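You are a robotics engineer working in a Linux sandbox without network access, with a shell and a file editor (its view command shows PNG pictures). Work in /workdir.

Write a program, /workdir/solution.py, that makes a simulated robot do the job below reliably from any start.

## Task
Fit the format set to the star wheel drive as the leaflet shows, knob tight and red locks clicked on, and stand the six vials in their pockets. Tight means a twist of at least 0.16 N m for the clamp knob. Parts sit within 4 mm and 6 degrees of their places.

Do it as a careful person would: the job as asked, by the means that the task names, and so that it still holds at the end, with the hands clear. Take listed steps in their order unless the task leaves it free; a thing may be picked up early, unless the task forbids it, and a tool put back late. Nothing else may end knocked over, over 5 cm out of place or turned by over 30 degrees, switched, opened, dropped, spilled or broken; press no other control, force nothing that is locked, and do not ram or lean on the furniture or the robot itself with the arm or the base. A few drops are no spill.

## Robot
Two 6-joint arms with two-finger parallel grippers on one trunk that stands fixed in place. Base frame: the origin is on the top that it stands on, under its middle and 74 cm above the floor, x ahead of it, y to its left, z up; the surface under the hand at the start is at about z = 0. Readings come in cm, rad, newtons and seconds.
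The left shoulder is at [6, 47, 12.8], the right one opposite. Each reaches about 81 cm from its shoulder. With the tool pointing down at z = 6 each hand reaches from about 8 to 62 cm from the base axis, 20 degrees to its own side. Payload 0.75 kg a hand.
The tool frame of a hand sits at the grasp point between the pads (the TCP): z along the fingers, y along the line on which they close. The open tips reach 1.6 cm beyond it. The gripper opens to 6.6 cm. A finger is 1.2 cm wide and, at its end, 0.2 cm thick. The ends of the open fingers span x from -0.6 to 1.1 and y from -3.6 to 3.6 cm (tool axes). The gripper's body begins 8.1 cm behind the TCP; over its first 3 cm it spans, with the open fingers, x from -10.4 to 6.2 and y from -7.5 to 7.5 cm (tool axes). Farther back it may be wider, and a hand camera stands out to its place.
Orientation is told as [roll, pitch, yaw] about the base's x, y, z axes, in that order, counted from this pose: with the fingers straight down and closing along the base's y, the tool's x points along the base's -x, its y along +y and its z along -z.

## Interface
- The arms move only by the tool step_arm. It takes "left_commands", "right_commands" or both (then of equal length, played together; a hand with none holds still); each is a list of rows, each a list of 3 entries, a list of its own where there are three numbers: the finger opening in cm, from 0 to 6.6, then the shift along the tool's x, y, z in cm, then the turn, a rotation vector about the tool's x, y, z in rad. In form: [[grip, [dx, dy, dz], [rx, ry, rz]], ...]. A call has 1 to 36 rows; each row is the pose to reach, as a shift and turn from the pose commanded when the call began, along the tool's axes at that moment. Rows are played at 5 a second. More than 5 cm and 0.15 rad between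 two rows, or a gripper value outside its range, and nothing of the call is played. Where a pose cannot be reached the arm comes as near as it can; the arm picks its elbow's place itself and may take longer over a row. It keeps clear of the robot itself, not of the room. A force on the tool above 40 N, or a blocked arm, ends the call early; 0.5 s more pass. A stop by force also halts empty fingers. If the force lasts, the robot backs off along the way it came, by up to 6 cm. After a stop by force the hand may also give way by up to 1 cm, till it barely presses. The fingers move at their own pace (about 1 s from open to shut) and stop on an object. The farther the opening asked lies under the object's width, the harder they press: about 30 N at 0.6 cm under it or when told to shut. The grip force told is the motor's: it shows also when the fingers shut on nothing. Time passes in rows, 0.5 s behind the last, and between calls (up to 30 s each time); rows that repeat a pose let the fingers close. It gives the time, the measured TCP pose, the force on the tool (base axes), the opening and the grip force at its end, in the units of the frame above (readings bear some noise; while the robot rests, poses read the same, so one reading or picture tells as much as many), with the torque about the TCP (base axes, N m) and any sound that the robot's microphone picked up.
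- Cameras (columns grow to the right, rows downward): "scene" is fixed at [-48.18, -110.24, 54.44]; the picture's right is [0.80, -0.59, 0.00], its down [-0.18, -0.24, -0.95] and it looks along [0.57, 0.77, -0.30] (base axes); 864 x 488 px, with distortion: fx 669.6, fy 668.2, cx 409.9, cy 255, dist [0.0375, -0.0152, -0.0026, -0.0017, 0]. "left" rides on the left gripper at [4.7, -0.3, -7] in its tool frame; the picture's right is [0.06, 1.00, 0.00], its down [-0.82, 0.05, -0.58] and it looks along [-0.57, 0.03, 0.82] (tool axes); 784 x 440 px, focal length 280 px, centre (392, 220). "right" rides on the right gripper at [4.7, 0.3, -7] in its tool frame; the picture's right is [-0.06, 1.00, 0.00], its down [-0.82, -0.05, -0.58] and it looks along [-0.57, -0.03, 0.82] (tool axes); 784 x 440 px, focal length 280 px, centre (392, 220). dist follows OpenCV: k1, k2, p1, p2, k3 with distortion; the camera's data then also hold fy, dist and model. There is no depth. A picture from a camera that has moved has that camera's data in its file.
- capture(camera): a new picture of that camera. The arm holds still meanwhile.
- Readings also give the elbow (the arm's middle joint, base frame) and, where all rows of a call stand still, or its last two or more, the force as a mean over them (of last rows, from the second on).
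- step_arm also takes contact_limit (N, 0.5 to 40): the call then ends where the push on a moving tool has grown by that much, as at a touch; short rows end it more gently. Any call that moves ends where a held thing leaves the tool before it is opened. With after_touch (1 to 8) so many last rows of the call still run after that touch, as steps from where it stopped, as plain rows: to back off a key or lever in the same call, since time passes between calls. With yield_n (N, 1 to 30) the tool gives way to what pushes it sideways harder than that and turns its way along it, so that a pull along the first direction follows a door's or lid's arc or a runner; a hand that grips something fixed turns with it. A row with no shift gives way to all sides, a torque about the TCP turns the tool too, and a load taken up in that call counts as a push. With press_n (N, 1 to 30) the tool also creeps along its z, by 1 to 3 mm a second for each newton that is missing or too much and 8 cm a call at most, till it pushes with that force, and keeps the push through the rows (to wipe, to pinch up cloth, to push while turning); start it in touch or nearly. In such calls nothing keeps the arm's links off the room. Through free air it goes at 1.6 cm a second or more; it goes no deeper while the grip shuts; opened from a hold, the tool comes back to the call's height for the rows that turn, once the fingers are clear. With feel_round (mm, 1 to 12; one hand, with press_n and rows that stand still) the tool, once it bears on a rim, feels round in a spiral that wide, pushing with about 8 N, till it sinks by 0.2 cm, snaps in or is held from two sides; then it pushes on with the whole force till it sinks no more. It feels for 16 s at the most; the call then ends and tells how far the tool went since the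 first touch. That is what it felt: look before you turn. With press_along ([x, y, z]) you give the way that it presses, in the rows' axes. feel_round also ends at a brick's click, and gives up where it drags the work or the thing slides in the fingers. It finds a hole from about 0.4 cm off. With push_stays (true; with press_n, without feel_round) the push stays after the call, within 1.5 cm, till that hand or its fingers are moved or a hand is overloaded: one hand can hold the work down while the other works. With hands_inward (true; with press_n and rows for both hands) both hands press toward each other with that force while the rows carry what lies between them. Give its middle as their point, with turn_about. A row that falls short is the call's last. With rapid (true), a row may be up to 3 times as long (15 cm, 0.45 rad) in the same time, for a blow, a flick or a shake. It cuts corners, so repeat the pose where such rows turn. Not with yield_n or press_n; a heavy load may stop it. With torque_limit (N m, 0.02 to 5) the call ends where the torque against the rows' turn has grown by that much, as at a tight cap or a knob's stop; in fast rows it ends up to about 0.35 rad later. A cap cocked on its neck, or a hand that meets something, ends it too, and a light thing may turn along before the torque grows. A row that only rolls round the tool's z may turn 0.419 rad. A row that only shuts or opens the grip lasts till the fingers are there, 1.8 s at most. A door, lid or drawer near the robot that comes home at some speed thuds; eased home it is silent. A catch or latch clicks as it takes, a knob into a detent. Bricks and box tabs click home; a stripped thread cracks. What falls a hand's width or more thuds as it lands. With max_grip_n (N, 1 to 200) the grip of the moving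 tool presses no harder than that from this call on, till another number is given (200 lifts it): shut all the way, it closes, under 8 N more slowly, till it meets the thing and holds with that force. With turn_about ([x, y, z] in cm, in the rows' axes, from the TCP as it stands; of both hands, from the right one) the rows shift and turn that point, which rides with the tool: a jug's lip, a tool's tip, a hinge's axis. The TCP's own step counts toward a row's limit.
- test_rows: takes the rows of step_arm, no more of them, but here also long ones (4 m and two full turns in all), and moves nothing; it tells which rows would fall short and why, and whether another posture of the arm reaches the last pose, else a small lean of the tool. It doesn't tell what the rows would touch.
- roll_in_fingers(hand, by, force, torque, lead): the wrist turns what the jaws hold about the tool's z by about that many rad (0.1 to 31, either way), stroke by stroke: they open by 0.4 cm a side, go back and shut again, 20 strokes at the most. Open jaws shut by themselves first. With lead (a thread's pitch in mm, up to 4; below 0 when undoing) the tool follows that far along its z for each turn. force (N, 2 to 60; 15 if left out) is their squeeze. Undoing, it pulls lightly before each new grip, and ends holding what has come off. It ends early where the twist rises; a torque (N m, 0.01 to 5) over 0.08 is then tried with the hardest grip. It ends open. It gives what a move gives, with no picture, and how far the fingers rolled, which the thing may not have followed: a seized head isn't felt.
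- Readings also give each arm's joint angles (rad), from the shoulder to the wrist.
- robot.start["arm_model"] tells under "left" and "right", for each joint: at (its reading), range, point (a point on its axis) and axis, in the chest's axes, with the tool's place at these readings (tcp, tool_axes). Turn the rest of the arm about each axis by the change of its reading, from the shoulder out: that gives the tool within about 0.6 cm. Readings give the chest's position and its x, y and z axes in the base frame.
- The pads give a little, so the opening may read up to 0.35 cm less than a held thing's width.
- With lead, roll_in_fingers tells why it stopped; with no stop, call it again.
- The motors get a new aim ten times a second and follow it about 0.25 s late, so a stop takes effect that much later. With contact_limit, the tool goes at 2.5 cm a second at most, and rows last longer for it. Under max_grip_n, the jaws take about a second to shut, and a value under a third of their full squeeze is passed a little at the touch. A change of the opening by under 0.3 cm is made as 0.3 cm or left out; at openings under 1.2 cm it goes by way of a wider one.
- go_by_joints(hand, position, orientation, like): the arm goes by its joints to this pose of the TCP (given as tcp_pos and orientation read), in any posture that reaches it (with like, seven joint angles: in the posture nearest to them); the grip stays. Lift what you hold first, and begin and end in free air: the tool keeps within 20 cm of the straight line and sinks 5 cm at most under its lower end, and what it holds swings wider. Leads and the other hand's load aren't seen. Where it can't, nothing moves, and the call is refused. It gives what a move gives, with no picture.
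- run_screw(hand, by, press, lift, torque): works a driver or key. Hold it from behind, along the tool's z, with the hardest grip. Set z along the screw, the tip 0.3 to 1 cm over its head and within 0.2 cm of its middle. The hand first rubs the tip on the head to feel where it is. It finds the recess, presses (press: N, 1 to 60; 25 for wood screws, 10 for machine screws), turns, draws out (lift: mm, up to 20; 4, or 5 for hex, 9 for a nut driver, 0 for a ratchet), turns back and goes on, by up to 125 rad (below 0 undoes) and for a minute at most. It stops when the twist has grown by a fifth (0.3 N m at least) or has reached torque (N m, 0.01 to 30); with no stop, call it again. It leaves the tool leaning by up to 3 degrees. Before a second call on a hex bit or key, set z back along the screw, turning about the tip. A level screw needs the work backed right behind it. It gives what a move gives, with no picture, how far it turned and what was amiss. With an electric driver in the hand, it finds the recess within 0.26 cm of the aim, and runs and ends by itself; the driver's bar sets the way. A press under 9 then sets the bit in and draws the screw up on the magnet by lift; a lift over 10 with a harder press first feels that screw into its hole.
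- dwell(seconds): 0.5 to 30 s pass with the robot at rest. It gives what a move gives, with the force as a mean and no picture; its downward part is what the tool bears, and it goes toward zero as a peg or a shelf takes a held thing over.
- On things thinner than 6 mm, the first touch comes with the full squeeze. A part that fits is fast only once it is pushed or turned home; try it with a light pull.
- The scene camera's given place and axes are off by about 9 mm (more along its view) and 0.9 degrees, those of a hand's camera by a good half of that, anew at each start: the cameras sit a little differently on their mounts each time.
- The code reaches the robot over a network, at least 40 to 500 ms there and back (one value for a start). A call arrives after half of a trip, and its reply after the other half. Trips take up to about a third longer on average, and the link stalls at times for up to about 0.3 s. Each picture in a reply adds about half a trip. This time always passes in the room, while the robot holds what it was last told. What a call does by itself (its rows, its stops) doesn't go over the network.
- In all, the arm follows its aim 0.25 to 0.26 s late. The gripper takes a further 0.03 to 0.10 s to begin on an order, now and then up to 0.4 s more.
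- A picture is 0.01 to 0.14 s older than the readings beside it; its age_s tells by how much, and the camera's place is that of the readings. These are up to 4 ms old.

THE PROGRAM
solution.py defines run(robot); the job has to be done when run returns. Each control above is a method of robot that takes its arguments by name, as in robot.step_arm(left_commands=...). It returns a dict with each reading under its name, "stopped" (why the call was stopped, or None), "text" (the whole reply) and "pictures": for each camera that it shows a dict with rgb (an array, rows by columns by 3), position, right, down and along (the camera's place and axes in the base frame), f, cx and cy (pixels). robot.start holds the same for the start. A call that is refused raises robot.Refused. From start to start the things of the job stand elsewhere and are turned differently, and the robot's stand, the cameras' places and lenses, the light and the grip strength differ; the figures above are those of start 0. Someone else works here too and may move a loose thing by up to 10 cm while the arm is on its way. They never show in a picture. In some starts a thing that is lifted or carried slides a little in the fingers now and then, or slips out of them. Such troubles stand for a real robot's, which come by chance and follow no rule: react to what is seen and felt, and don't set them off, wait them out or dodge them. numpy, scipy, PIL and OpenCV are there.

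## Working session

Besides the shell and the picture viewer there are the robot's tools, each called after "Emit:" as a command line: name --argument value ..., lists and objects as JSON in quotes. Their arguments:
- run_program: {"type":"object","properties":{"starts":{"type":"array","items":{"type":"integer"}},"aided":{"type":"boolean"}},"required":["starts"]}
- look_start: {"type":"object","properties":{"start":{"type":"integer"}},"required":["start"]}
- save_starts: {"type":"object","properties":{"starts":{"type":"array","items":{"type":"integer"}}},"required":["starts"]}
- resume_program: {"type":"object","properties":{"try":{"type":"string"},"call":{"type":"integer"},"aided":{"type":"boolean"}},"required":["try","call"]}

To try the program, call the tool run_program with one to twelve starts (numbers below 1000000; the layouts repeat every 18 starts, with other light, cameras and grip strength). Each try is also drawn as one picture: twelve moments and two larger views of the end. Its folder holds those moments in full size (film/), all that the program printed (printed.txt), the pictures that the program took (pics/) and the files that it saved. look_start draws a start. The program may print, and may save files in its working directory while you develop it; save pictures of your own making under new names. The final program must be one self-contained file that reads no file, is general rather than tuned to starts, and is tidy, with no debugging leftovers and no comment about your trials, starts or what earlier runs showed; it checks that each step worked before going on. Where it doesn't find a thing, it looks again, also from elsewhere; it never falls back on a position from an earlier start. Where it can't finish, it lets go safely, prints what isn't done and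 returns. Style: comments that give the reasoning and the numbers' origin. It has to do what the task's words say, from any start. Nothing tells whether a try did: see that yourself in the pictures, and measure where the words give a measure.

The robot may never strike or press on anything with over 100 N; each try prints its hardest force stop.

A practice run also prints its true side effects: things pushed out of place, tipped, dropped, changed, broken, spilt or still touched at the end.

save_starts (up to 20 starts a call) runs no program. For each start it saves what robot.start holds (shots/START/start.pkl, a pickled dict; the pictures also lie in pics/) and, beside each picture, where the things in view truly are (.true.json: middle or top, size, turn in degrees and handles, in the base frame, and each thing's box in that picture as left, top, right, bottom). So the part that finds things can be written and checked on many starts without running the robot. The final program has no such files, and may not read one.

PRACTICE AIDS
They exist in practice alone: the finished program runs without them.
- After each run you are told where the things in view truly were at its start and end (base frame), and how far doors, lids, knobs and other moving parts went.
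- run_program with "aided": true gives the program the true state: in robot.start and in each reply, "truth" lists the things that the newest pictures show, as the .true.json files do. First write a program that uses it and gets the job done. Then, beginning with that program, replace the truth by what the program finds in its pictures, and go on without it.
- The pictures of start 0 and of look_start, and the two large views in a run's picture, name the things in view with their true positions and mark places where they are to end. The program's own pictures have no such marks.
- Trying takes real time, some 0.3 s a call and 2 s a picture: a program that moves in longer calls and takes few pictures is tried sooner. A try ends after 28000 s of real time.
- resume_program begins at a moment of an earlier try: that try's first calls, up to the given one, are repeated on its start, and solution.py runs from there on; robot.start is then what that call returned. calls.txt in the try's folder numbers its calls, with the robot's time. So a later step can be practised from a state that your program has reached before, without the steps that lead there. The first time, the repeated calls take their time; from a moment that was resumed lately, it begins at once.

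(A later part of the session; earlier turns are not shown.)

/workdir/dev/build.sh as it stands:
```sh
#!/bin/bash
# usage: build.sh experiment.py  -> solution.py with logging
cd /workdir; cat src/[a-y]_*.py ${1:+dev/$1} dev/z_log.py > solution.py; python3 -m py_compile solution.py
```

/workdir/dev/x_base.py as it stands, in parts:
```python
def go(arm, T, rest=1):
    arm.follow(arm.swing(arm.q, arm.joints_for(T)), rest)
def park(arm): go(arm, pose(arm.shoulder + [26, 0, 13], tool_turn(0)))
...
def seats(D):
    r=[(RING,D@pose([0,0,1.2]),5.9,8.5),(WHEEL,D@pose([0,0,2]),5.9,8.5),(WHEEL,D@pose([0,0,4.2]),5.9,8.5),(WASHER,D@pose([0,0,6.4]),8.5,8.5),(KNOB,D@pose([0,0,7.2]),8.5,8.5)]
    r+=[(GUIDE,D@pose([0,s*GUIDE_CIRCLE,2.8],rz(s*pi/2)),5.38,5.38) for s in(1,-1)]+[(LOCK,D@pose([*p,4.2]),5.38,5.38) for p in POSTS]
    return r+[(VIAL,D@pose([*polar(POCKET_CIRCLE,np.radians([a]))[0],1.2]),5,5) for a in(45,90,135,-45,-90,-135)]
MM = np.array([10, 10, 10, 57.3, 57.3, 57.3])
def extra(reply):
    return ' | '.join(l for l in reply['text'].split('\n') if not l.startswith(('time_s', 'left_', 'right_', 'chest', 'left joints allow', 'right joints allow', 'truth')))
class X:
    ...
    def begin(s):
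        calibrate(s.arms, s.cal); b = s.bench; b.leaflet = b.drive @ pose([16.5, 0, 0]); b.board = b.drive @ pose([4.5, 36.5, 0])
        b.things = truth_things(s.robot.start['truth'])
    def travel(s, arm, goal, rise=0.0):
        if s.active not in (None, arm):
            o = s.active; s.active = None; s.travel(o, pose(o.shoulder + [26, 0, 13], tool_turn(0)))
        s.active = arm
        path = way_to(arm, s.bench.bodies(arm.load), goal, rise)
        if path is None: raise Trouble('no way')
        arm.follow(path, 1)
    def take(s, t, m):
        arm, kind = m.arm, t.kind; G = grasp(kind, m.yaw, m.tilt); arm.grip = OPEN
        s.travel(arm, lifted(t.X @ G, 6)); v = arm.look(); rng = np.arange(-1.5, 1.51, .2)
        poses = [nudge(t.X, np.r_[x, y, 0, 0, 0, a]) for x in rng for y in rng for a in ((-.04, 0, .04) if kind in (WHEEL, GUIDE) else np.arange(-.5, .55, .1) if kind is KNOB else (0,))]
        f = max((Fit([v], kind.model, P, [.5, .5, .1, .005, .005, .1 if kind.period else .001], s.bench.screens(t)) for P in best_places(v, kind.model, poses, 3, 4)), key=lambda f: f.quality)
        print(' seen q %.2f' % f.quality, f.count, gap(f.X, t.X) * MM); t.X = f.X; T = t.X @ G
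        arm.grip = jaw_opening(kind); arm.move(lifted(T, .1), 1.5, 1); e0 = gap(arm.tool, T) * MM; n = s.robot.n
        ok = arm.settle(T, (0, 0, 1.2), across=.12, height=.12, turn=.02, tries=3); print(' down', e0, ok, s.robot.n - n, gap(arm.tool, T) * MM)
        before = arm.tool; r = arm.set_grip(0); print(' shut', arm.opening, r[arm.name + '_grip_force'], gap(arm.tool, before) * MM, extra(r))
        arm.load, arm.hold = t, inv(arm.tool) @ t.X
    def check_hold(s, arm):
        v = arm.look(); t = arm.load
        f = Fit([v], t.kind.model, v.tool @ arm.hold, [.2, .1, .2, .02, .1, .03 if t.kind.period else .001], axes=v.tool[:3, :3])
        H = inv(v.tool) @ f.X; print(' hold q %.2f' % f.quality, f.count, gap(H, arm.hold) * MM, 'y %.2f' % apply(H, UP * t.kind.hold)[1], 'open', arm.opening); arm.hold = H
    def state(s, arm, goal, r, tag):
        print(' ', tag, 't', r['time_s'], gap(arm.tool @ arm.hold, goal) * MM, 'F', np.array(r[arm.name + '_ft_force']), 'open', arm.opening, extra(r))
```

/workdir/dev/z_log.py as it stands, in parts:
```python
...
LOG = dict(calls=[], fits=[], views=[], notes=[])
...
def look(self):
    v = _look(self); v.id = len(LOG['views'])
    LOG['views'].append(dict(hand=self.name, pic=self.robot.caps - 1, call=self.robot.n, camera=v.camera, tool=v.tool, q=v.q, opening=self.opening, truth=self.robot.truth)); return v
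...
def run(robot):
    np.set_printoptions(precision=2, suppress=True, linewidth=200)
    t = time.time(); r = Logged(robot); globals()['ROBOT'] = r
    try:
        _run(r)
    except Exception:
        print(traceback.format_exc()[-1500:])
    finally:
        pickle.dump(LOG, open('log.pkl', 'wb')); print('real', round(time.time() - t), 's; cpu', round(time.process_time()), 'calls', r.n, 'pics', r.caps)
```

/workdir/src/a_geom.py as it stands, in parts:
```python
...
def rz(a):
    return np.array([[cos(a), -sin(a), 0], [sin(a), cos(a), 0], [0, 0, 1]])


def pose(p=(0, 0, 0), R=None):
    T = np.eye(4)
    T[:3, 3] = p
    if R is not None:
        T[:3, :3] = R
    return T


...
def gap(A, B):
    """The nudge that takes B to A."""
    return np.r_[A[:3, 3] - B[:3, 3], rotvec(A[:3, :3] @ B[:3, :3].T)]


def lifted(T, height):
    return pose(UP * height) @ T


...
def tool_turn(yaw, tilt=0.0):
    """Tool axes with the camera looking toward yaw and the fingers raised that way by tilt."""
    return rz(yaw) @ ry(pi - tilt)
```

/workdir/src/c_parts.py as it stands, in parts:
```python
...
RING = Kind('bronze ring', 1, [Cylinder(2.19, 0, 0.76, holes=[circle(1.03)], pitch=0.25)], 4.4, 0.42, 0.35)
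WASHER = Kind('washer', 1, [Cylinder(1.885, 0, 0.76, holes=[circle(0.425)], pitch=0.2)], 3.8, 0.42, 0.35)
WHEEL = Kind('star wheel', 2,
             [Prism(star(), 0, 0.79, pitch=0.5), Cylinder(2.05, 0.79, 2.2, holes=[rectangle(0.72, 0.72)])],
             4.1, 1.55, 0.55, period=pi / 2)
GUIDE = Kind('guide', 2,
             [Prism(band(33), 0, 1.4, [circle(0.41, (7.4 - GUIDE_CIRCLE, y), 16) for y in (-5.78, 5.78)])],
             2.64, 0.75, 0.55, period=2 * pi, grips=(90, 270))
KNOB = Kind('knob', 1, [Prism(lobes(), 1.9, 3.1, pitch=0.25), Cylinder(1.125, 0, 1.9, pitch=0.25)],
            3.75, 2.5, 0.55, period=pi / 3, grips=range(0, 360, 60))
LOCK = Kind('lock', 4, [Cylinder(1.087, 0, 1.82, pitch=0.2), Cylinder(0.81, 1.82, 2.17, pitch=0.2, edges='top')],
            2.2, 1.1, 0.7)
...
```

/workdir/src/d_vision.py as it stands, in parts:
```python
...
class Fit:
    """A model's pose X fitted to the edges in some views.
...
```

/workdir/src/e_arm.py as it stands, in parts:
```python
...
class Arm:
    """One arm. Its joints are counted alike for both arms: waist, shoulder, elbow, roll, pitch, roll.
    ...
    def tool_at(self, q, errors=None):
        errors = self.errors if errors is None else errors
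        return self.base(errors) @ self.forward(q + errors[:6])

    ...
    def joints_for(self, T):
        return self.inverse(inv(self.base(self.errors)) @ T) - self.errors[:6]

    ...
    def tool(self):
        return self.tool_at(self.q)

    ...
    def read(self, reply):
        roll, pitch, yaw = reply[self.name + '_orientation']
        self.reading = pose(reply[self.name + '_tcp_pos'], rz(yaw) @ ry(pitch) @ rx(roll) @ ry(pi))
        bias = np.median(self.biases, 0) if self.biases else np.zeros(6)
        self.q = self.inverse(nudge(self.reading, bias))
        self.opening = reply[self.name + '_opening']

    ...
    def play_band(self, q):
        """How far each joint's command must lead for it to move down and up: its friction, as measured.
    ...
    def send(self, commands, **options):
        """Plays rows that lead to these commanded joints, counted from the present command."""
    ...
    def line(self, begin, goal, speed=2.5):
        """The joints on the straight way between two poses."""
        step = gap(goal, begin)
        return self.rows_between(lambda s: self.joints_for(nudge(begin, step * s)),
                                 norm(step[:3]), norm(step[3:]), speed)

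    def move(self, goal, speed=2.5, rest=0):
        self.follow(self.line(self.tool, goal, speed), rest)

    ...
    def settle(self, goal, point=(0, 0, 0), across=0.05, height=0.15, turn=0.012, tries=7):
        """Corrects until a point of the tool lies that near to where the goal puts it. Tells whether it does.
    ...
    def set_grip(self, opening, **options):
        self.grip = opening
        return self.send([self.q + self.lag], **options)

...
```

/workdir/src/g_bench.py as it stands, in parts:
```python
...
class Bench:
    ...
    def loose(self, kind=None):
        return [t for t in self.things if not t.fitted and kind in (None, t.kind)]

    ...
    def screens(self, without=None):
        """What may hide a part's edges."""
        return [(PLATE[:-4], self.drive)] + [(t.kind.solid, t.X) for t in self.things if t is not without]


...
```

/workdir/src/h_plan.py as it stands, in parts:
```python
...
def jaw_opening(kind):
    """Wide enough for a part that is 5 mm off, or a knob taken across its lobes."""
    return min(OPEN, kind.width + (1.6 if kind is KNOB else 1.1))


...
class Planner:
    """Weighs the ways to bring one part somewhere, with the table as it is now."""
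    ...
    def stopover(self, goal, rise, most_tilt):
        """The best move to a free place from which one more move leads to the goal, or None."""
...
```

```bash
cd /workdir/dev; cat x_base.py > x_t.py; cat >> x_t.py <<'EOF'
def run(robot):
    np.set_printoptions(formatter={'float':lambda x:'%5.1f'%x})
    a = Arm(robot, 'left'); o = Arm(robot, 'right'); park(o)
    T = pose([36, 2, 16], tool_turn(-1.0, .3)); go(a, lifted(T, 3)); a.move(T, rest=1)
    def step(tag, dq, rows=1, **k):
        q0 = a.q.copy(); P = a.tool; r = a.send([a.q + a.lag + np.array(dq) * 1e-3] * rows, **k)
        print(tag, (a.q - q0) * 1e3, 'mm', gap(a.tool, P)[:3] * 10, extra(r)[:60])
    for k in range(4): step('zero ', [0] * 6)
    for k in range(2): step('zero8', [0] * 6, 8)
    for s in (1, -1):
        for k in range(7): step('p%+d  ' % (3 * s), [0, 0, 0, 0, 3 * s, 0], 2)
    for s in (1, -1):
        for k in range(6): step('w%+d r' % (2 * s), [2 * s, 0, 0, 3 * s, 0, 0], 2)
    for k in range(8): step('down ', [0, 1.5, 4.5, 0, -6, 0], 2)
    for k in range(3): step('lim  ', [0, 3, 9, 0, -12, 0], 2, contact_limit=.5)
EOF
./build.sh x_t.py
```

```text
(no output)
```

Emit:
run_program --starts '[2]' --aided true

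```text
start 2: the program ran to its end; ended at 54 s after 46 calls; force stops 0; side effects: none; picture: runs/009_start2/film.png
truly, at the start (base frame, cm): bronze thrust ring middle [43.2, 42.1, 0.4], turned -165.0 degrees; thick steel washer middle [27.2, 38.7, 0.4], turned -161.0 degrees; star wheel middle [19.5, 14.0, 1.1], turned -90.0 degrees; star wheel middle [47.2, 18.5, 1.1], turned -110.0 degrees; curved guide middle [35.3, -22.2, 0.7], turned -99.0 degrees; curved guide middle [38.0, -30.2, 0.7], turned -90.0 degrees; test vial middle [17.7, -25.7, 3.9], turned 82.0 degrees; test vial middle [52.1, -49.2, 3.9], turned -69.0 degrees; test vial middle [53.5, -40.8, 3.9], turned -94.0 degrees; test vial middle [38.3, -44.6, 3.9], turned -137.0 degrees; test vial middle [16.0, -32.8, 3.9], turned -154.0 degrees; test vial middle [54.0, -29.5, 3.9], turned -113.0 degrees; clamp knob middle [56.9, 37.9, 1.6], turned 157.0 degrees; quick lock middle [51.6, -0.7, 1.1], turned -47.0 degrees; quick lock middle [50.0, 6.7, 1.1], turned -44.0 degrees; quick lock middle [18.4, -16.8, 1.1], turned 162.0 degrees
truly, at the end (base frame, cm): bronze thrust ring middle [43.2, 42.1, 0.4], turned -165.0 degrees; thick steel washer middle [27.2, 38.7, 0.4], turned -161.0 degrees; star wheel middle [19.5, 14.0, 1.1], turned -90.0 degrees; star wheel middle [47.2, 18.5, 1.1], turned -110.0 degrees; curved guide middle [35.3, -22.2, 0.7], turned -99.0 degrees; curved guide middle [38.0, -30.2, 0.7], turned -90.0 degrees; test vial middle [17.7, -25.7, 3.9], turned 82.0 degrees; test vial middle [52.1, -49.2, 3.9], turned -69.0 degrees; test vial middle [53.5, -40.8, 3.9], turned -94.0 degrees; test vial middle [38.3, -44.6, 3.9], turned -137.0 degrees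; test vial middle [16.0, -32.8, 3.9], turned -154.0 degrees; test vial middle [54.0, -29.5, 3.9], turned -113.0 degrees; clamp knob middle [56.9, 37.9, 1.6], turned 157.0 degrees; quick lock middle [50.0, 6.7, 1.1], turned -44.0 degrees; quick lock middle [18.4, -16.8, 1.1], turned 162.0 degrees; quick lock middle [59.5, -30.5, 1.1], turned -149.0 degrees
 -0.1] 
p-3   [  0.0  -0.0  -0.3   0.0   0.3  -0.0] mm [  0.0  -0.0   0.1] 
p-3   [  0.1  -0.3  -6.8  -0.1   5.1   0.0] mm [  0.3  -0.4   2.3] 
w+2 r [  0.2   0.8  -1.2  -0.1   0.5   0.2] mm [  0.2  -0.1  -0.0] 
w+2 r [  0.5   0.4   4.8   6.0 -13.4  -1.7] mm [  2.0  -0.5  -1.2] 
w+2 r [  3.0  -0.9   5.3   0.3  -3.4  -1.0] mm [  1.1   1.4  -1.2] 
w+2 r [ -0.6   0.8  -2.2   7.6   8.2  -2.4] mm [  0.3   1.5  -0.1] 
w+2 r [  4.1   0.6  -0.3  -1.2  -0.3   4.4] mm [  1.7   1.0  -0.2] 
w+2 r [  2.9  -1.0   1.0  -1.7  -2.0   2.4] mm [  1.1   0.6   0.3] 
w-2 r [ -0.0   0.4  -0.7   0.9   0.3  -3.2] mm [  0.2   0.0   0.0] 
w-2 r [  0.2   0.2  -0.4  -0.1   0.1   0.2] mm [  0.1   0.0   0.0] 
w-2 r [ -4.8  -0.0   0.1   1.4  -0.0  -5.1] mm [ -1.9  -1.3  -0.0] 
w-2 r [ -0.3   0.7  -0.9  -3.2  -0.7   0.9] mm [ -0.4  -0.7  -0.0] 
w-2 r [ -1.3   0.2  -0.0   0.4  -0.2  -1.4] mm [ -0.5  -0.4  -0.1] 
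w-2 r [ -1.5   0.0   2.7  -5.9  -4.6   3.6] mm [ -1.4  -1.3  -0.7] 
down  [ -0.2   1.6   1.7   0.0  -3.3  -0.2] mm [  0.1  -0.3  -1.3] 
down  [ -1.0  -1.3   4.1  -0.5  -7.8   1.2] mm [ -0.2  -0.8  -0.3] 
down  [ -0.1   1.8  -1.7   0.0  -0.2  -0.1] mm [  0.2  -0.4  -0.4] 
down  [ -0.1  -0.7   5.1  -0.0  -6.5  -0.0] mm [  0.0  -0.1  -1.1] 
down  [  0.1   0.2   8.0  -0.0  -8.3   0.1] mm [ -0.1   0.2  -2.5] 
down  [ -0.2  -0.1   5.2   0.1  -5.1  -0.2] mm [ -0.2   0.1  -1.5] 
down  [ -0.2   0.9   1.7  -0.1  -6.6  -0.2] mm [  0.4  -0.8  -0.7] 
down  [ -0.3  -0.2   8.0   0.1  -7.8  -0.2] mm [ -0.3   0.2  -2.3] 
   [call 44 step_arm stopped: stopped in row 2 (left hand): the force on the tool changed by as much as was asked; the commanded pose now lies on the row's line, as far along as the tool got ]
lim   [ -0.0   2.7   0.3  -0.0  -3.9   0.0] mm [  0.4  -0.6  -1.3] stopped in row 2 (left hand): the force on the tool changed 
   [call 45 step_arm stopped: stopped in row 2 (left hand): the force on the tool changed by as much as was asked; the commanded pose now lies on the row's line, as far along as the tool got ]
lim   [ -0.1  -1.4   6.4   0.2  -9.0  -1.2] mm [  0.1  -0.2  -1.0] stopped in row 2 (left hand): the force on the tool changed 
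   [call 46 step_arm stopped: stopped in row 2 (left hand): the force on the tool changed by as much as was asked; the commanded pose now lies on the row's line, as far along as the tool got ]
lim   [  0.0   0.1   1.2  -0.1  -3.3   0.0] mm [  0.2  -0.3  -0.3] stopped in row 2 (left hand): the force on the tool changed 
real 23 s; cpu 0 calls 46 pics 0
```

```bash
cd /workdir; head -22 runs/009_start2/printed.txt | cut -c1-90
```

```text
zero  [  0.4   1.2  -0.6  -0.1   1.4   0.4] mm [  0.1   0.2  -0.5] 
zero  [ -0.7  -0.3   1.1   2.4  -0.9  -1.5] mm [  0.0   0.1  -0.2] 
zero  [  0.2  -0.0   1.0   0.3  -1.0  -0.9] mm [  0.1   0.1  -0.3] 
zero  [  0.1   0.7   0.3  -0.0  -0.9   0.1] mm [  0.1  -0.1  -0.4] 
zero8 [  0.8   2.2  -1.6  -0.2   1.4   0.8] mm [  0.4   0.1  -0.7] 
zero8 [  0.3   0.8   0.2  -0.1  -0.0   0.3] mm [  0.1   0.1  -0.5] 
p+3   [  1.2  -0.3   1.5  -2.5  -1.1   2.1] mm [  0.1   0.2  -0.3] 
p+3   [  0.4  -0.3   1.5  -0.1  -1.2   0.4] mm [  0.1   0.2  -0.3] 
p+3   [  1.1  -0.9   6.2  -2.4  -0.2   2.0] mm [ -0.6   1.2  -1.7] 
p+3   [  0.3   1.4  -2.2  -0.0   2.9   0.2] mm [  0.1   0.1  -0.1] 
p+3   [ -0.0  -0.3   0.8   2.2   8.4   0.1] mm [ -0.7   1.7  -0.6] 
p+3   [  0.6   1.8  -3.5  -1.9   3.8   0.3] mm [  0.0  -0.1   0.1] 
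p+3   [ -0.3  -0.8   1.4   0.5   2.4  -1.4] mm [ -0.5   0.6  -0.2] 
p-3   [  0.2   0.2  -0.3  -0.0   0.1   0.2] mm [  0.1   0.0  -0.0] 
p-3   [  0.1   0.5  -0.9  -0.0   0.3   0.1] mm [  0.1  -0.1  -0.0] 
p-3   [  0.1   0.5  -1.4  -0.0   1.0   0.0] mm [  0.1  -0.1   0.2] 
p-3   [  0.1  -0.2   3.8  -0.4 -15.6   0.3] mm [  1.2  -1.8  -0.4] 
p-3   [  0.3   0.8  -1.4  -0.3   2.6   1.4] mm [  0.0   0.2  -0.1] 
p-3   [  0.0  -0.0  -0.3   0.0   0.3  -0.0] mm [  0.0  -0.0   0.1] 
p-3   [  0.1  -0.3  -6.8  -0.1   5.1   0.0] mm [  0.3  -0.4   2.3] 
w+2 r [  0.2   0.8  -1.2  -0.1   0.5   0.2] mm [  0.2  -0.1  -0.0] 
w+2 r [  0.5   0.4   4.8   6.0 -13.4  -1.7] mm [  2.0  -0.5  -1.2] 
```

```bash
cd /workdir/dev
cat x_base.py > x_ins.py; cat >> x_ins.py <<'EOF'
def rub(arm, reach, rows, twist=0.0):
    q = arm.q + arm.lag; r = norm((arm.tool[:3, 3] - arm.shoulder)[:2]); cmds = []
    for k in range(1, rows + 1):
        t = k / rows; d = np.zeros(6); d[0] = 1.6 * reach / r * sin(2 * pi * t) * (k < rows)
        d[4] = (1.6 * reach / 21 + .004) * [0, 1, 1, 0, -1, -1][k % 6] * (k < rows); d[5] = twist * sin(2 * pi * k / 9.) * (k < rows); cmds.append(q + d)
    lag = arm.lag; q0 = arm.q; rep = arm.send(cmds); return rep
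def descend(arm, T, speed):
    path = arm.line(arm.tool, T, speed); begin = arm.q; lag = arm.lag; cmds = []; at = begin
    for q in path:
        low, high = arm.play_band(q); moved = q - at; lag = np.where(moved > .001, high, np.where(moved < -.001, low, lag)); at = np.where(abs(moved) > .001, q, at); cmds.append(q + lag)
    return arm.send(cmds)
def run(robot):
    s = X(robot); s.begin(); b = s.bench; LOG['snap'] = []
    for kind, goal, entry, clear in seats(b.drive):
        if not b.loose(kind): continue
        LOG['snap'].append((robot.n, [(t.kind.name, t.X, t.fitted) for t in b.things]))
        rise = clear + .8 - goal[2, 3]; mt = .01 if kind is KNOB else .7
        m, t = min([(Planner(s.arms, b, t).move(t.X, goal, rise, mt), t) for t in b.loose(kind)], key=lambda m: m[0].cost if m[0] else 1e9)
        if not m:
            m = Planner(s.arms, b, t).stopover(goal, rise, mt); arm = m.arm; print(kind.name, 'relay', arm.name, m.goal[:3, 3]); s.take(t, m)
            s.travel(arm, lifted(m.goal, 3) @ inv(arm.hold), 4); s.check_hold(arm); descend(arm, lifted(m.goal, -.2) @ inv(arm.hold), 1.)
            arm.set_grip(jaw_opening(kind)); arm.load = None; t.X = m.goal; arm.lag = np.clip(arm.lag, *arm.play_band(arm.q)); arm.move(lifted(arm.tool, 6))
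            m = Planner(s.arms, b, t).move(t.X, goal, rise, mt)
        arm = m.arm; print(kind.name, arm.name, 'tilt %.0f' % (m.tilt * 57.3), 'call', robot.n); s.take(t, m); goal = m.goal
        s.travel(arm, lifted(goal, rise + .7) @ inv(arm.hold), 4); s.check_hold(arm); height = lambda: (arm.tool @ arm.hold)[2, 3]
        at = lambda z: lifted(goal, z - goal[2, 3]) @ inv(arm.hold)
        for attempt in range(3):
            arm.move(at(entry + .4), 1.5, 1); print('  hover', gap(arm.tool @ arm.hold, at(entry + .4) @ arm.hold) * MM)
            r = descend(arm, at(entry - .6), .4); s.state(arm, lifted(goal, entry - goal[2, 3]), r, 'touch')
            for reach, rows in ((.2, 18), (.35, 36)):
                if height() < entry - .25: break
                r = rub(arm, reach, rows, .02 * (kind in (GUIDE, WHEEL))); s.state(arm, lifted(goal, entry - goal[2, 3]), r, 'rub')
            if height() < entry - .25 or kind in (KNOB, LOCK): break
            arm.move(at(entry + 1.5), 1.5, 1); s.check_hold(arm)
        if kind is KNOB:
            for k in range(4):
                r = robot.roll_in_fingers(hand=arm.name, by=12.5, lead=1.25, torque=.25); arm.read(r); arm.lag = np.clip(arm.lag, *arm.play_band(arm.q)); s.state(arm, goal, r, 'roll'); arm.grip = arm.opening
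                v = arm.look(); fs = [Fit([v], KNOB.model, lifted(goal, z) @ pose(R=rz(a)), [.05, .05, .3, .01, .01, .2]) for z in (0, .5, 1) for a in (0, .35, .7)]; f = max(fs, key=lambda f: f.quality); print('  knob', f.quality, gap(f.X, goal) * MM)
                if 'twist' in r['text']: break
        else:
            r = descend(arm, at(goal[2, 3] - .4), .7); s.state(arm, goal, r, 'seat')
            if kind is LOCK:
                for k in range(4):
                    if 'click' in r['text']: break
                    r = arm.send([arm.joints_for(lifted(arm.tool_at(arm.q + arm.lag), -.3 * (j + 1))) for j in range(3)]); s.state(arm, goal, r, 'push')
                s.check_hold(arm); r = descend(arm, arm.tool, 1)
        arm.set_grip(jaw_opening(kind)); arm.load = None; t.X = goal; t.fitted = True; arm.lag = np.clip(arm.lag, *arm.play_band(arm.q))
        arm.move(lifted(arm.tool, rise + 1), 2, 1); v = arm.look(); f = Fit([v], kind.model, goal, [.1, .1, .2, .02, .02, .02], b.screens(t)); print('  check q %.2f' % f.quality, f.count, gap(f.X, goal) * MM)
EOF
python3 - <<'EOF'
s=open('/workdir/dev/x_ins.py').read()
a=s.index("        arm.grip = jaw_opening(kind); arm.move(lifted(T, .1)"); b=s.index("        before = arm.tool; r = arm.set_grip(0)")
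s=s[:a]+"        arm.grip = jaw_opening(kind); arm.move(lifted(T, -.2 if kind in (RING, WASHER, WHEEL, GUIDE) else 0), 1.5, 1); print(' down', gap(arm.tool, T) * MM)\n"+s[b:]
s=s.replace("'left joints allow', 'right joints allow', 'truth')","'left joints allow', 'right joints allow', 'truth', 'stops so far')")
open('/workdir/dev/x_ins.py','w').write(s)
s=open('/workdir/dev/z_log.py').read()
s=s.replace("np.set_printoptions(precision=2, suppress=True, linewidth=200)","np.set_printoptions(precision=1, suppress=True, linewidth=200, formatter={'float': lambda x: '%.1f' % x})")
s=s.replace("def run(robot):\n","def run(robot):\n    import builtins; out = open('out.txt', 'w'); globals()['print'] = lambda *a, **k: builtins.print(*a, file=out, flush=True)\n")
s=s.replace("pickle.dump(LOG, open('log.pkl', 'wb')); print(","pickle.dump(LOG, open('log.pkl', 'wb')); builtins.print(")
open('/workdir/dev/z_log.py','w').write(s)
EOF
./build.sh x_ins.py
```

```text
(no output)
```

Emit:
run_program --starts '[2]' --aided true

```text
start 2: the program ran to its end; ended at 340 s after 118 calls; force stops 1, the hardest at 40 N; side effects: none; picture: runs/010_start2/film.png
truly, at the start (base frame, cm): bronze thrust ring middle [43.2, 42.1, 0.4], turned -165.0 degrees; thick steel washer middle [27.2, 38.7, 0.4], turned -161.0 degrees; star wheel middle [19.5, 14.0, 1.1], turned -90.0 degrees; star wheel middle [47.2, 18.5, 1.1], turned -110.0 degrees; curved guide middle [35.3, -22.2, 0.7], turned -99.0 degrees; curved guide middle [38.0, -30.2, 0.7], turned -90.0 degrees; test vial middle [17.7, -25.7, 3.9], turned 82.0 degrees; test vial middle [52.1, -49.2, 3.9], turned -69.0 degrees; test vial middle [53.5, -40.8, 3.9], turned -94.0 degrees; test vial middle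 [38.3, -44.6, 3.9], turned -137.0 degrees; test vial middle [16.0, -32.8, 3.9], turned -154.0 degrees; test vial middle [54.0, -29.5, 3.9], turned -113.0 degrees; clamp knob middle [56.9, 37.9, 1.6], turned 157.0 degrees; quick lock middle [51.6, -0.7, 1.1], turned -47.0 degrees; quick lock middle [50.0, 6.7, 1.1], turned -44.0 degrees; quick lock middle [18.4, -16.8, 1.1], turned 162.0 degrees
truly, at the end (base frame, cm): thick steel washer middle [38.0, -4.1, 6.8], turned -128.0 degrees; star wheel middle [38.0, -4.0, 5.3], turned -91.0 degrees; star wheel middle [38.0, -4.0, 3.1], turned -90.0 degrees; curved guide middle [35.3, -22.2, 0.7], turned -99.0 degrees; curved guide middle [38.0, -30.2, 0.7], turned -90.0 degrees; test vial middle [17.7, -25.7, 3.9], turned 82.0 degrees; test vial middle [52.1, -49.2, 3.9], turned -69.0 degrees; test vial middle [53.5, -40.8, 3.9], turned -94.0 degrees; test vial middle [38.3, -44.6, 3.9], turned -137.0 degrees; test vial middle [16.0, -32.8, 3.9], turned -154.0 degrees; test vial middle [54.0, -29.5, 3.9], turned -113.0 degrees; clamp knob middle [38.0, -4.0, 9.5], turned -40.0 degrees; quick lock middle [51.6, -0.7, 1.1], turned -47.0 degrees; quick lock middle [50.0, 6.7, 1.1], turned -44.0 degrees; quick lock middle [18.4, -16.8, 1.1], turned 162.0 degrees; quick lock middle [59.5, -30.5, 1.1], turned -149.0 degrees
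real 199 s; cpu 12 calls 118 pics 37
```

```bash
cd /workdir; cat runs/010_start2/out.txt | sed 's/; the commanded pose is now the measured one//g' | cut -c1-330
```

```text
[37.8 -4.1 0.0] 16
bronze ring left tilt 20 call 36
 seen q 0.85 109 [-5.9 -0.7 -0.2 0.1 0.1 -0.0]
 down [0.1 -0.6 1.1 -0.1 -0.3 -0.1]
 shut 4.32 20.5 [0.2 -0.1 -0.0 0.0 -0.0 0.1] 
 hold q 0.81 90 [0.4 0.1 -1.2 -0.2 0.7 0.0] y -0.01 open 4.32
  hover [-0.7 0.8 -2.7 0.0 0.4 -0.1]
  touch t 94.6 [0.6 0.2 -4.8 0.2 0.0 0.2] F [1.5 -1.4 5.4] open 4.32 
  seat t 96.8 [0.3 -0.5 1.1 0.1 -0.2 -0.1] F [3.3 -4.4 14.3] open 4.32 
  check q 0.85 87 [0.4 -0.1 0.7 0.2 0.1 -0.0]
star wheel left tilt 20 call 48
 seen q 0.73 189 [-3.7 -0.1 0.3 0.1 -0.2 0.5]
 down [1.3 -0.8 -0.6 0.3 -0.1 0.2]
 shut 4.12 20.6 [-0.3 -1.0 0.0 -0.3 -0.1 -0.1] 
 hold q 0.63 162 [-1.4 0.6 0.2 0.0 0.1 0.2] y -0.01 open 4.12
  hover [-0.5 0.3 -4.9 0.3 0.1 -0.0]
  touch t 115.3 [-0.6 0.6 -7.5 0.4 0.2 0.1] F [1.6 -3.6 4.3] open 4.12 
  seat t 117.3 [0.0 -0.6 0.5 -0.2 -0.1 0.1] F [3.6 -6.7 12.8] open 4.12 
  check q 0.70 170 [0.5 0.2 0.7 -0.1 -0.3 0.3]
star wheel right tilt 20 call 60
 seen q 0.66 178 [-3.2 -1.6 1.3 0.0 0.0 0.1]
 down [0.6 0.0 -1.0 -0.1 -0.0 -0.2]
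 shut 4.12 21.6 [-0.3 0.7 -0.1 0.3 -0.2 0.1] 
 hold q 0.56 137 [-1.6 -0.1 0.4 -0.0 -0.5 0.0] y 0.00 open 4.12
  hover [0.6 1.2 -1.5 -0.3 -0.0 0.4]
  touch t 147.0 [0.4 1.5 1.4 0.7 -0.4 -0.1] F [3.8 3.6 15.3] open 4.12 
  rub t 151.3 [-0.1 -0.5 -8.1 0.2 -0.0 -0.2] F [-7.2 -7.9 -1.4] open 4.12 
  seat t 152.5 [0.4 0.7 1.0 0.4 -0.1 -0.4] F [4.1 1.2 14.5] open 4.12 
  check q 0.61 175 [-0.2 -0.2 1.3 0.3 0.1 -0.9]
washer left tilt 20 call 75
 seen q 0.80 103 [-5.8 -1.5 -0.5 0.0 -0.0 -0.0]
 down [1.1 -0.5 0.7 -0.0 -0.2 -0.3]
   [call 80 step_arm stopped: stopped in row 1 (left hand): the force on the tool passed its limit at 40 N (the readings are from after the stop) ]
 shut 4.56 0.0 [2.0 -0.1 0.4 -0.2 -0.4 0.4] stopped in row 1 (left hand): the force on the tool passed its limit at 40 N (the readings are from after the stop)
 hold q 0.73 77 [0.6 3.1 -0.6 0.1 0.5 0.0] y -0.02 open 3.44
  hover [-0.7 1.2 -1.3 0.2 0.2 0.2]
  touch t 179.6 [-0.3 -0.9 -1.1 -0.0 0.1 0.0] F [1.8 -1.0 4.4] open 3.44 
  rub t 183.9 [-0.3 -0.8 -7.8 0.0 0.0 -0.3] F [3.3 -5.2 3.0] open 3.44 
  seat t 185.1 [-0.1 -0.6 0.7 -0.0 -0.2 -0.3] F [0.9 -1.6 8.0] open 3.44 
  check q 0.74 98 [-0.2 0.1 1.7 -0.3 -0.4 0.0]
knob relay left [21.5 -1.0 0.0]
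 seen q 0.76 78 [-5.5 0.4 0.4 -0.0 -0.2 0.9]
 down [0.7 0.1 -1.5 0.1 0.1 -0.1]
 shut 4.08 20.7 [-0.4 0.2 -2.3 0.1 -0.2 0.4] 
 hold q 0.58 59 [-0.1 0.2 0.3 0.6 -0.9 3.8] y -0.02 open 4.04
knob right tilt 0 call 98
 seen q 0.82 77 [3.6 -2.1 0.2 0.1 -0.1 -1.5]
 down [-1.8 -2.1 -2.8 -0.9 0.1 -0.3]
 shut 4.04 21.4 [0.3 -0.2 -0.7 0.2 0.3 0.0] 
 hold q 0.80 57 [-1.0 0.1 -0.5 -0.0 -1.4 -0.1] y -0.00 open 4.04
  hover [-0.7 0.8 0.3 0.3 0.1 -0.1]
  touch t 231.1 [-0.1 -0.3 -4.4 -0.2 -0.1 -0.1] F [9.5 10.0 18.0] open 4.04 
   [call 108 roll_in_fingers stopped: the arm has no room for the strokes ]
  roll t 262.3 [-1.8 -3.1 10.7 4.4 7.1 178.6] F [3.0 5.4 2.2] open 4.04 fingers rolled: 2.845 | strokes: 5 | stopped: the arm has no room for the strokes
  knob 0.7048819058366863 [0.1 0.2 8.5 -0.5 0.5 20.9]
   [call 110 roll_in_fingers stopped: the arm has no room for the strokes ]
  roll t 288.4 [-2.8 -4.6 8.6 5.4 7.3 178.5] F [8.2 12.3 6.8] open 4.08 fingers rolled: 0.052 | strokes: 3 | stopped: the arm has no room for the strokes
  knob 0.714732750872053 [-0.0 0.1 8.4 -0.4 0.5 20.5]
   [call 112 roll_in_fingers stopped: the arm has no room for the strokes ]
  roll t 312.8 [-3.2 -5.0 6.6 5.5 7.2 178.3] F [1.3 3.5 0.9] open 4.04 fingers rolled: 0.052 | strokes: 3 | stopped: the arm has no room for the strokes
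  knob 0.6671129358069291 [-0.2 0.3 8.6 -0.5 0.5 19.8]
   [call 114 roll_in_fingers stopped: the arm has no room for the strokes ]
  roll t 337.5 [-3.7 -5.5 5.8 6.3 6.8 178.2] F [-0.7 2.2 -0.2] open 4.04 fingers rolled: 0.052 | strokes: 3 | stopped: the arm has no room for the strokes
  knob 0.6863333123784227 [-0.1 0.2 8.6 -0.4 0.5 19.5]
  check q 0.19 83 [-0.0 0.3 3.4 -0.1 0.1 0.6]
guide relay right [12.5 -1.0 0.0]
Traceback (most recent call last):
  File "solution.py", line 1184, in run
    _run(r)
    ~~~~^^^
  File "solution.py", line 1118, in run
    m = Planner(s.arms, b, t).stopover(goal, rise, mt); arm = m.arm; print(kind.name, 'relay', arm.name, m.goal[:3, 3]); s.take(t, m)
                                                                                                                         ~~~~~~^^^^^^
  File "solution.py", line 1086, in take
    s.travel(arm, lifted(t.X @ G, 6)); v = arm.look(); rng = np.arange(-1.5, 1.51, .2)
    ~~~~~~~~^^^^^^^^^^^^^^^^^^^^^^^^^
  File "solution.py", line 1082, in travel
    if path is None: raise Trouble('no way')
                     ^^^^^^^^^^^^^^^^^^^^^^^
<run_path>.Trouble: no way
```

```bash
cd /workdir; wc -l src/*.py dev/*.py; ls runs | tail -20
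```

```text
    82 src/a_geom.py
   133 src/b_shape.py
   106 src/c_parts.py
   153 src/d_vision.py
   219 src/e_arm.py
    72 src/f_calib.py
    87 src/g_bench.py
   115 src/h_plan.py
    61 src/i_travel.py
    20 dev/an1.py
     9 dev/an10.py
    14 dev/an2.py
    35 dev/an3.py
    16 dev/an4.py
     9 dev/an5.py
    22 dev/an6.py
    11 dev/an7.py
     5 dev/an8.py
    30 dev/an9.py
    50 dev/ba1.py
    41 dev/ba2.py
    41 dev/ba3.py
    61 dev/ba_finger.py
    58 dev/edge0.py
    47 dev/geo.py
    29 dev/kin.py
    25 dev/lib.py
    19 dev/plot.py
    33 dev/probe_base.py
    33 dev/sim.py
    10 dev/t_plate.py
    24 dev/util.py
    71 dev/x_base.py
    46 dev/x_cal.py
    49 dev/x_geo.py
   118 dev/x_ins.py
    86 dev/x_t.py
    42 dev/z_log.py
  2082 total
002_start1
003_start0
004_start0
005_start0
006_start2
007_start14
007_start2
008_start2
009_start2
010_start2
```

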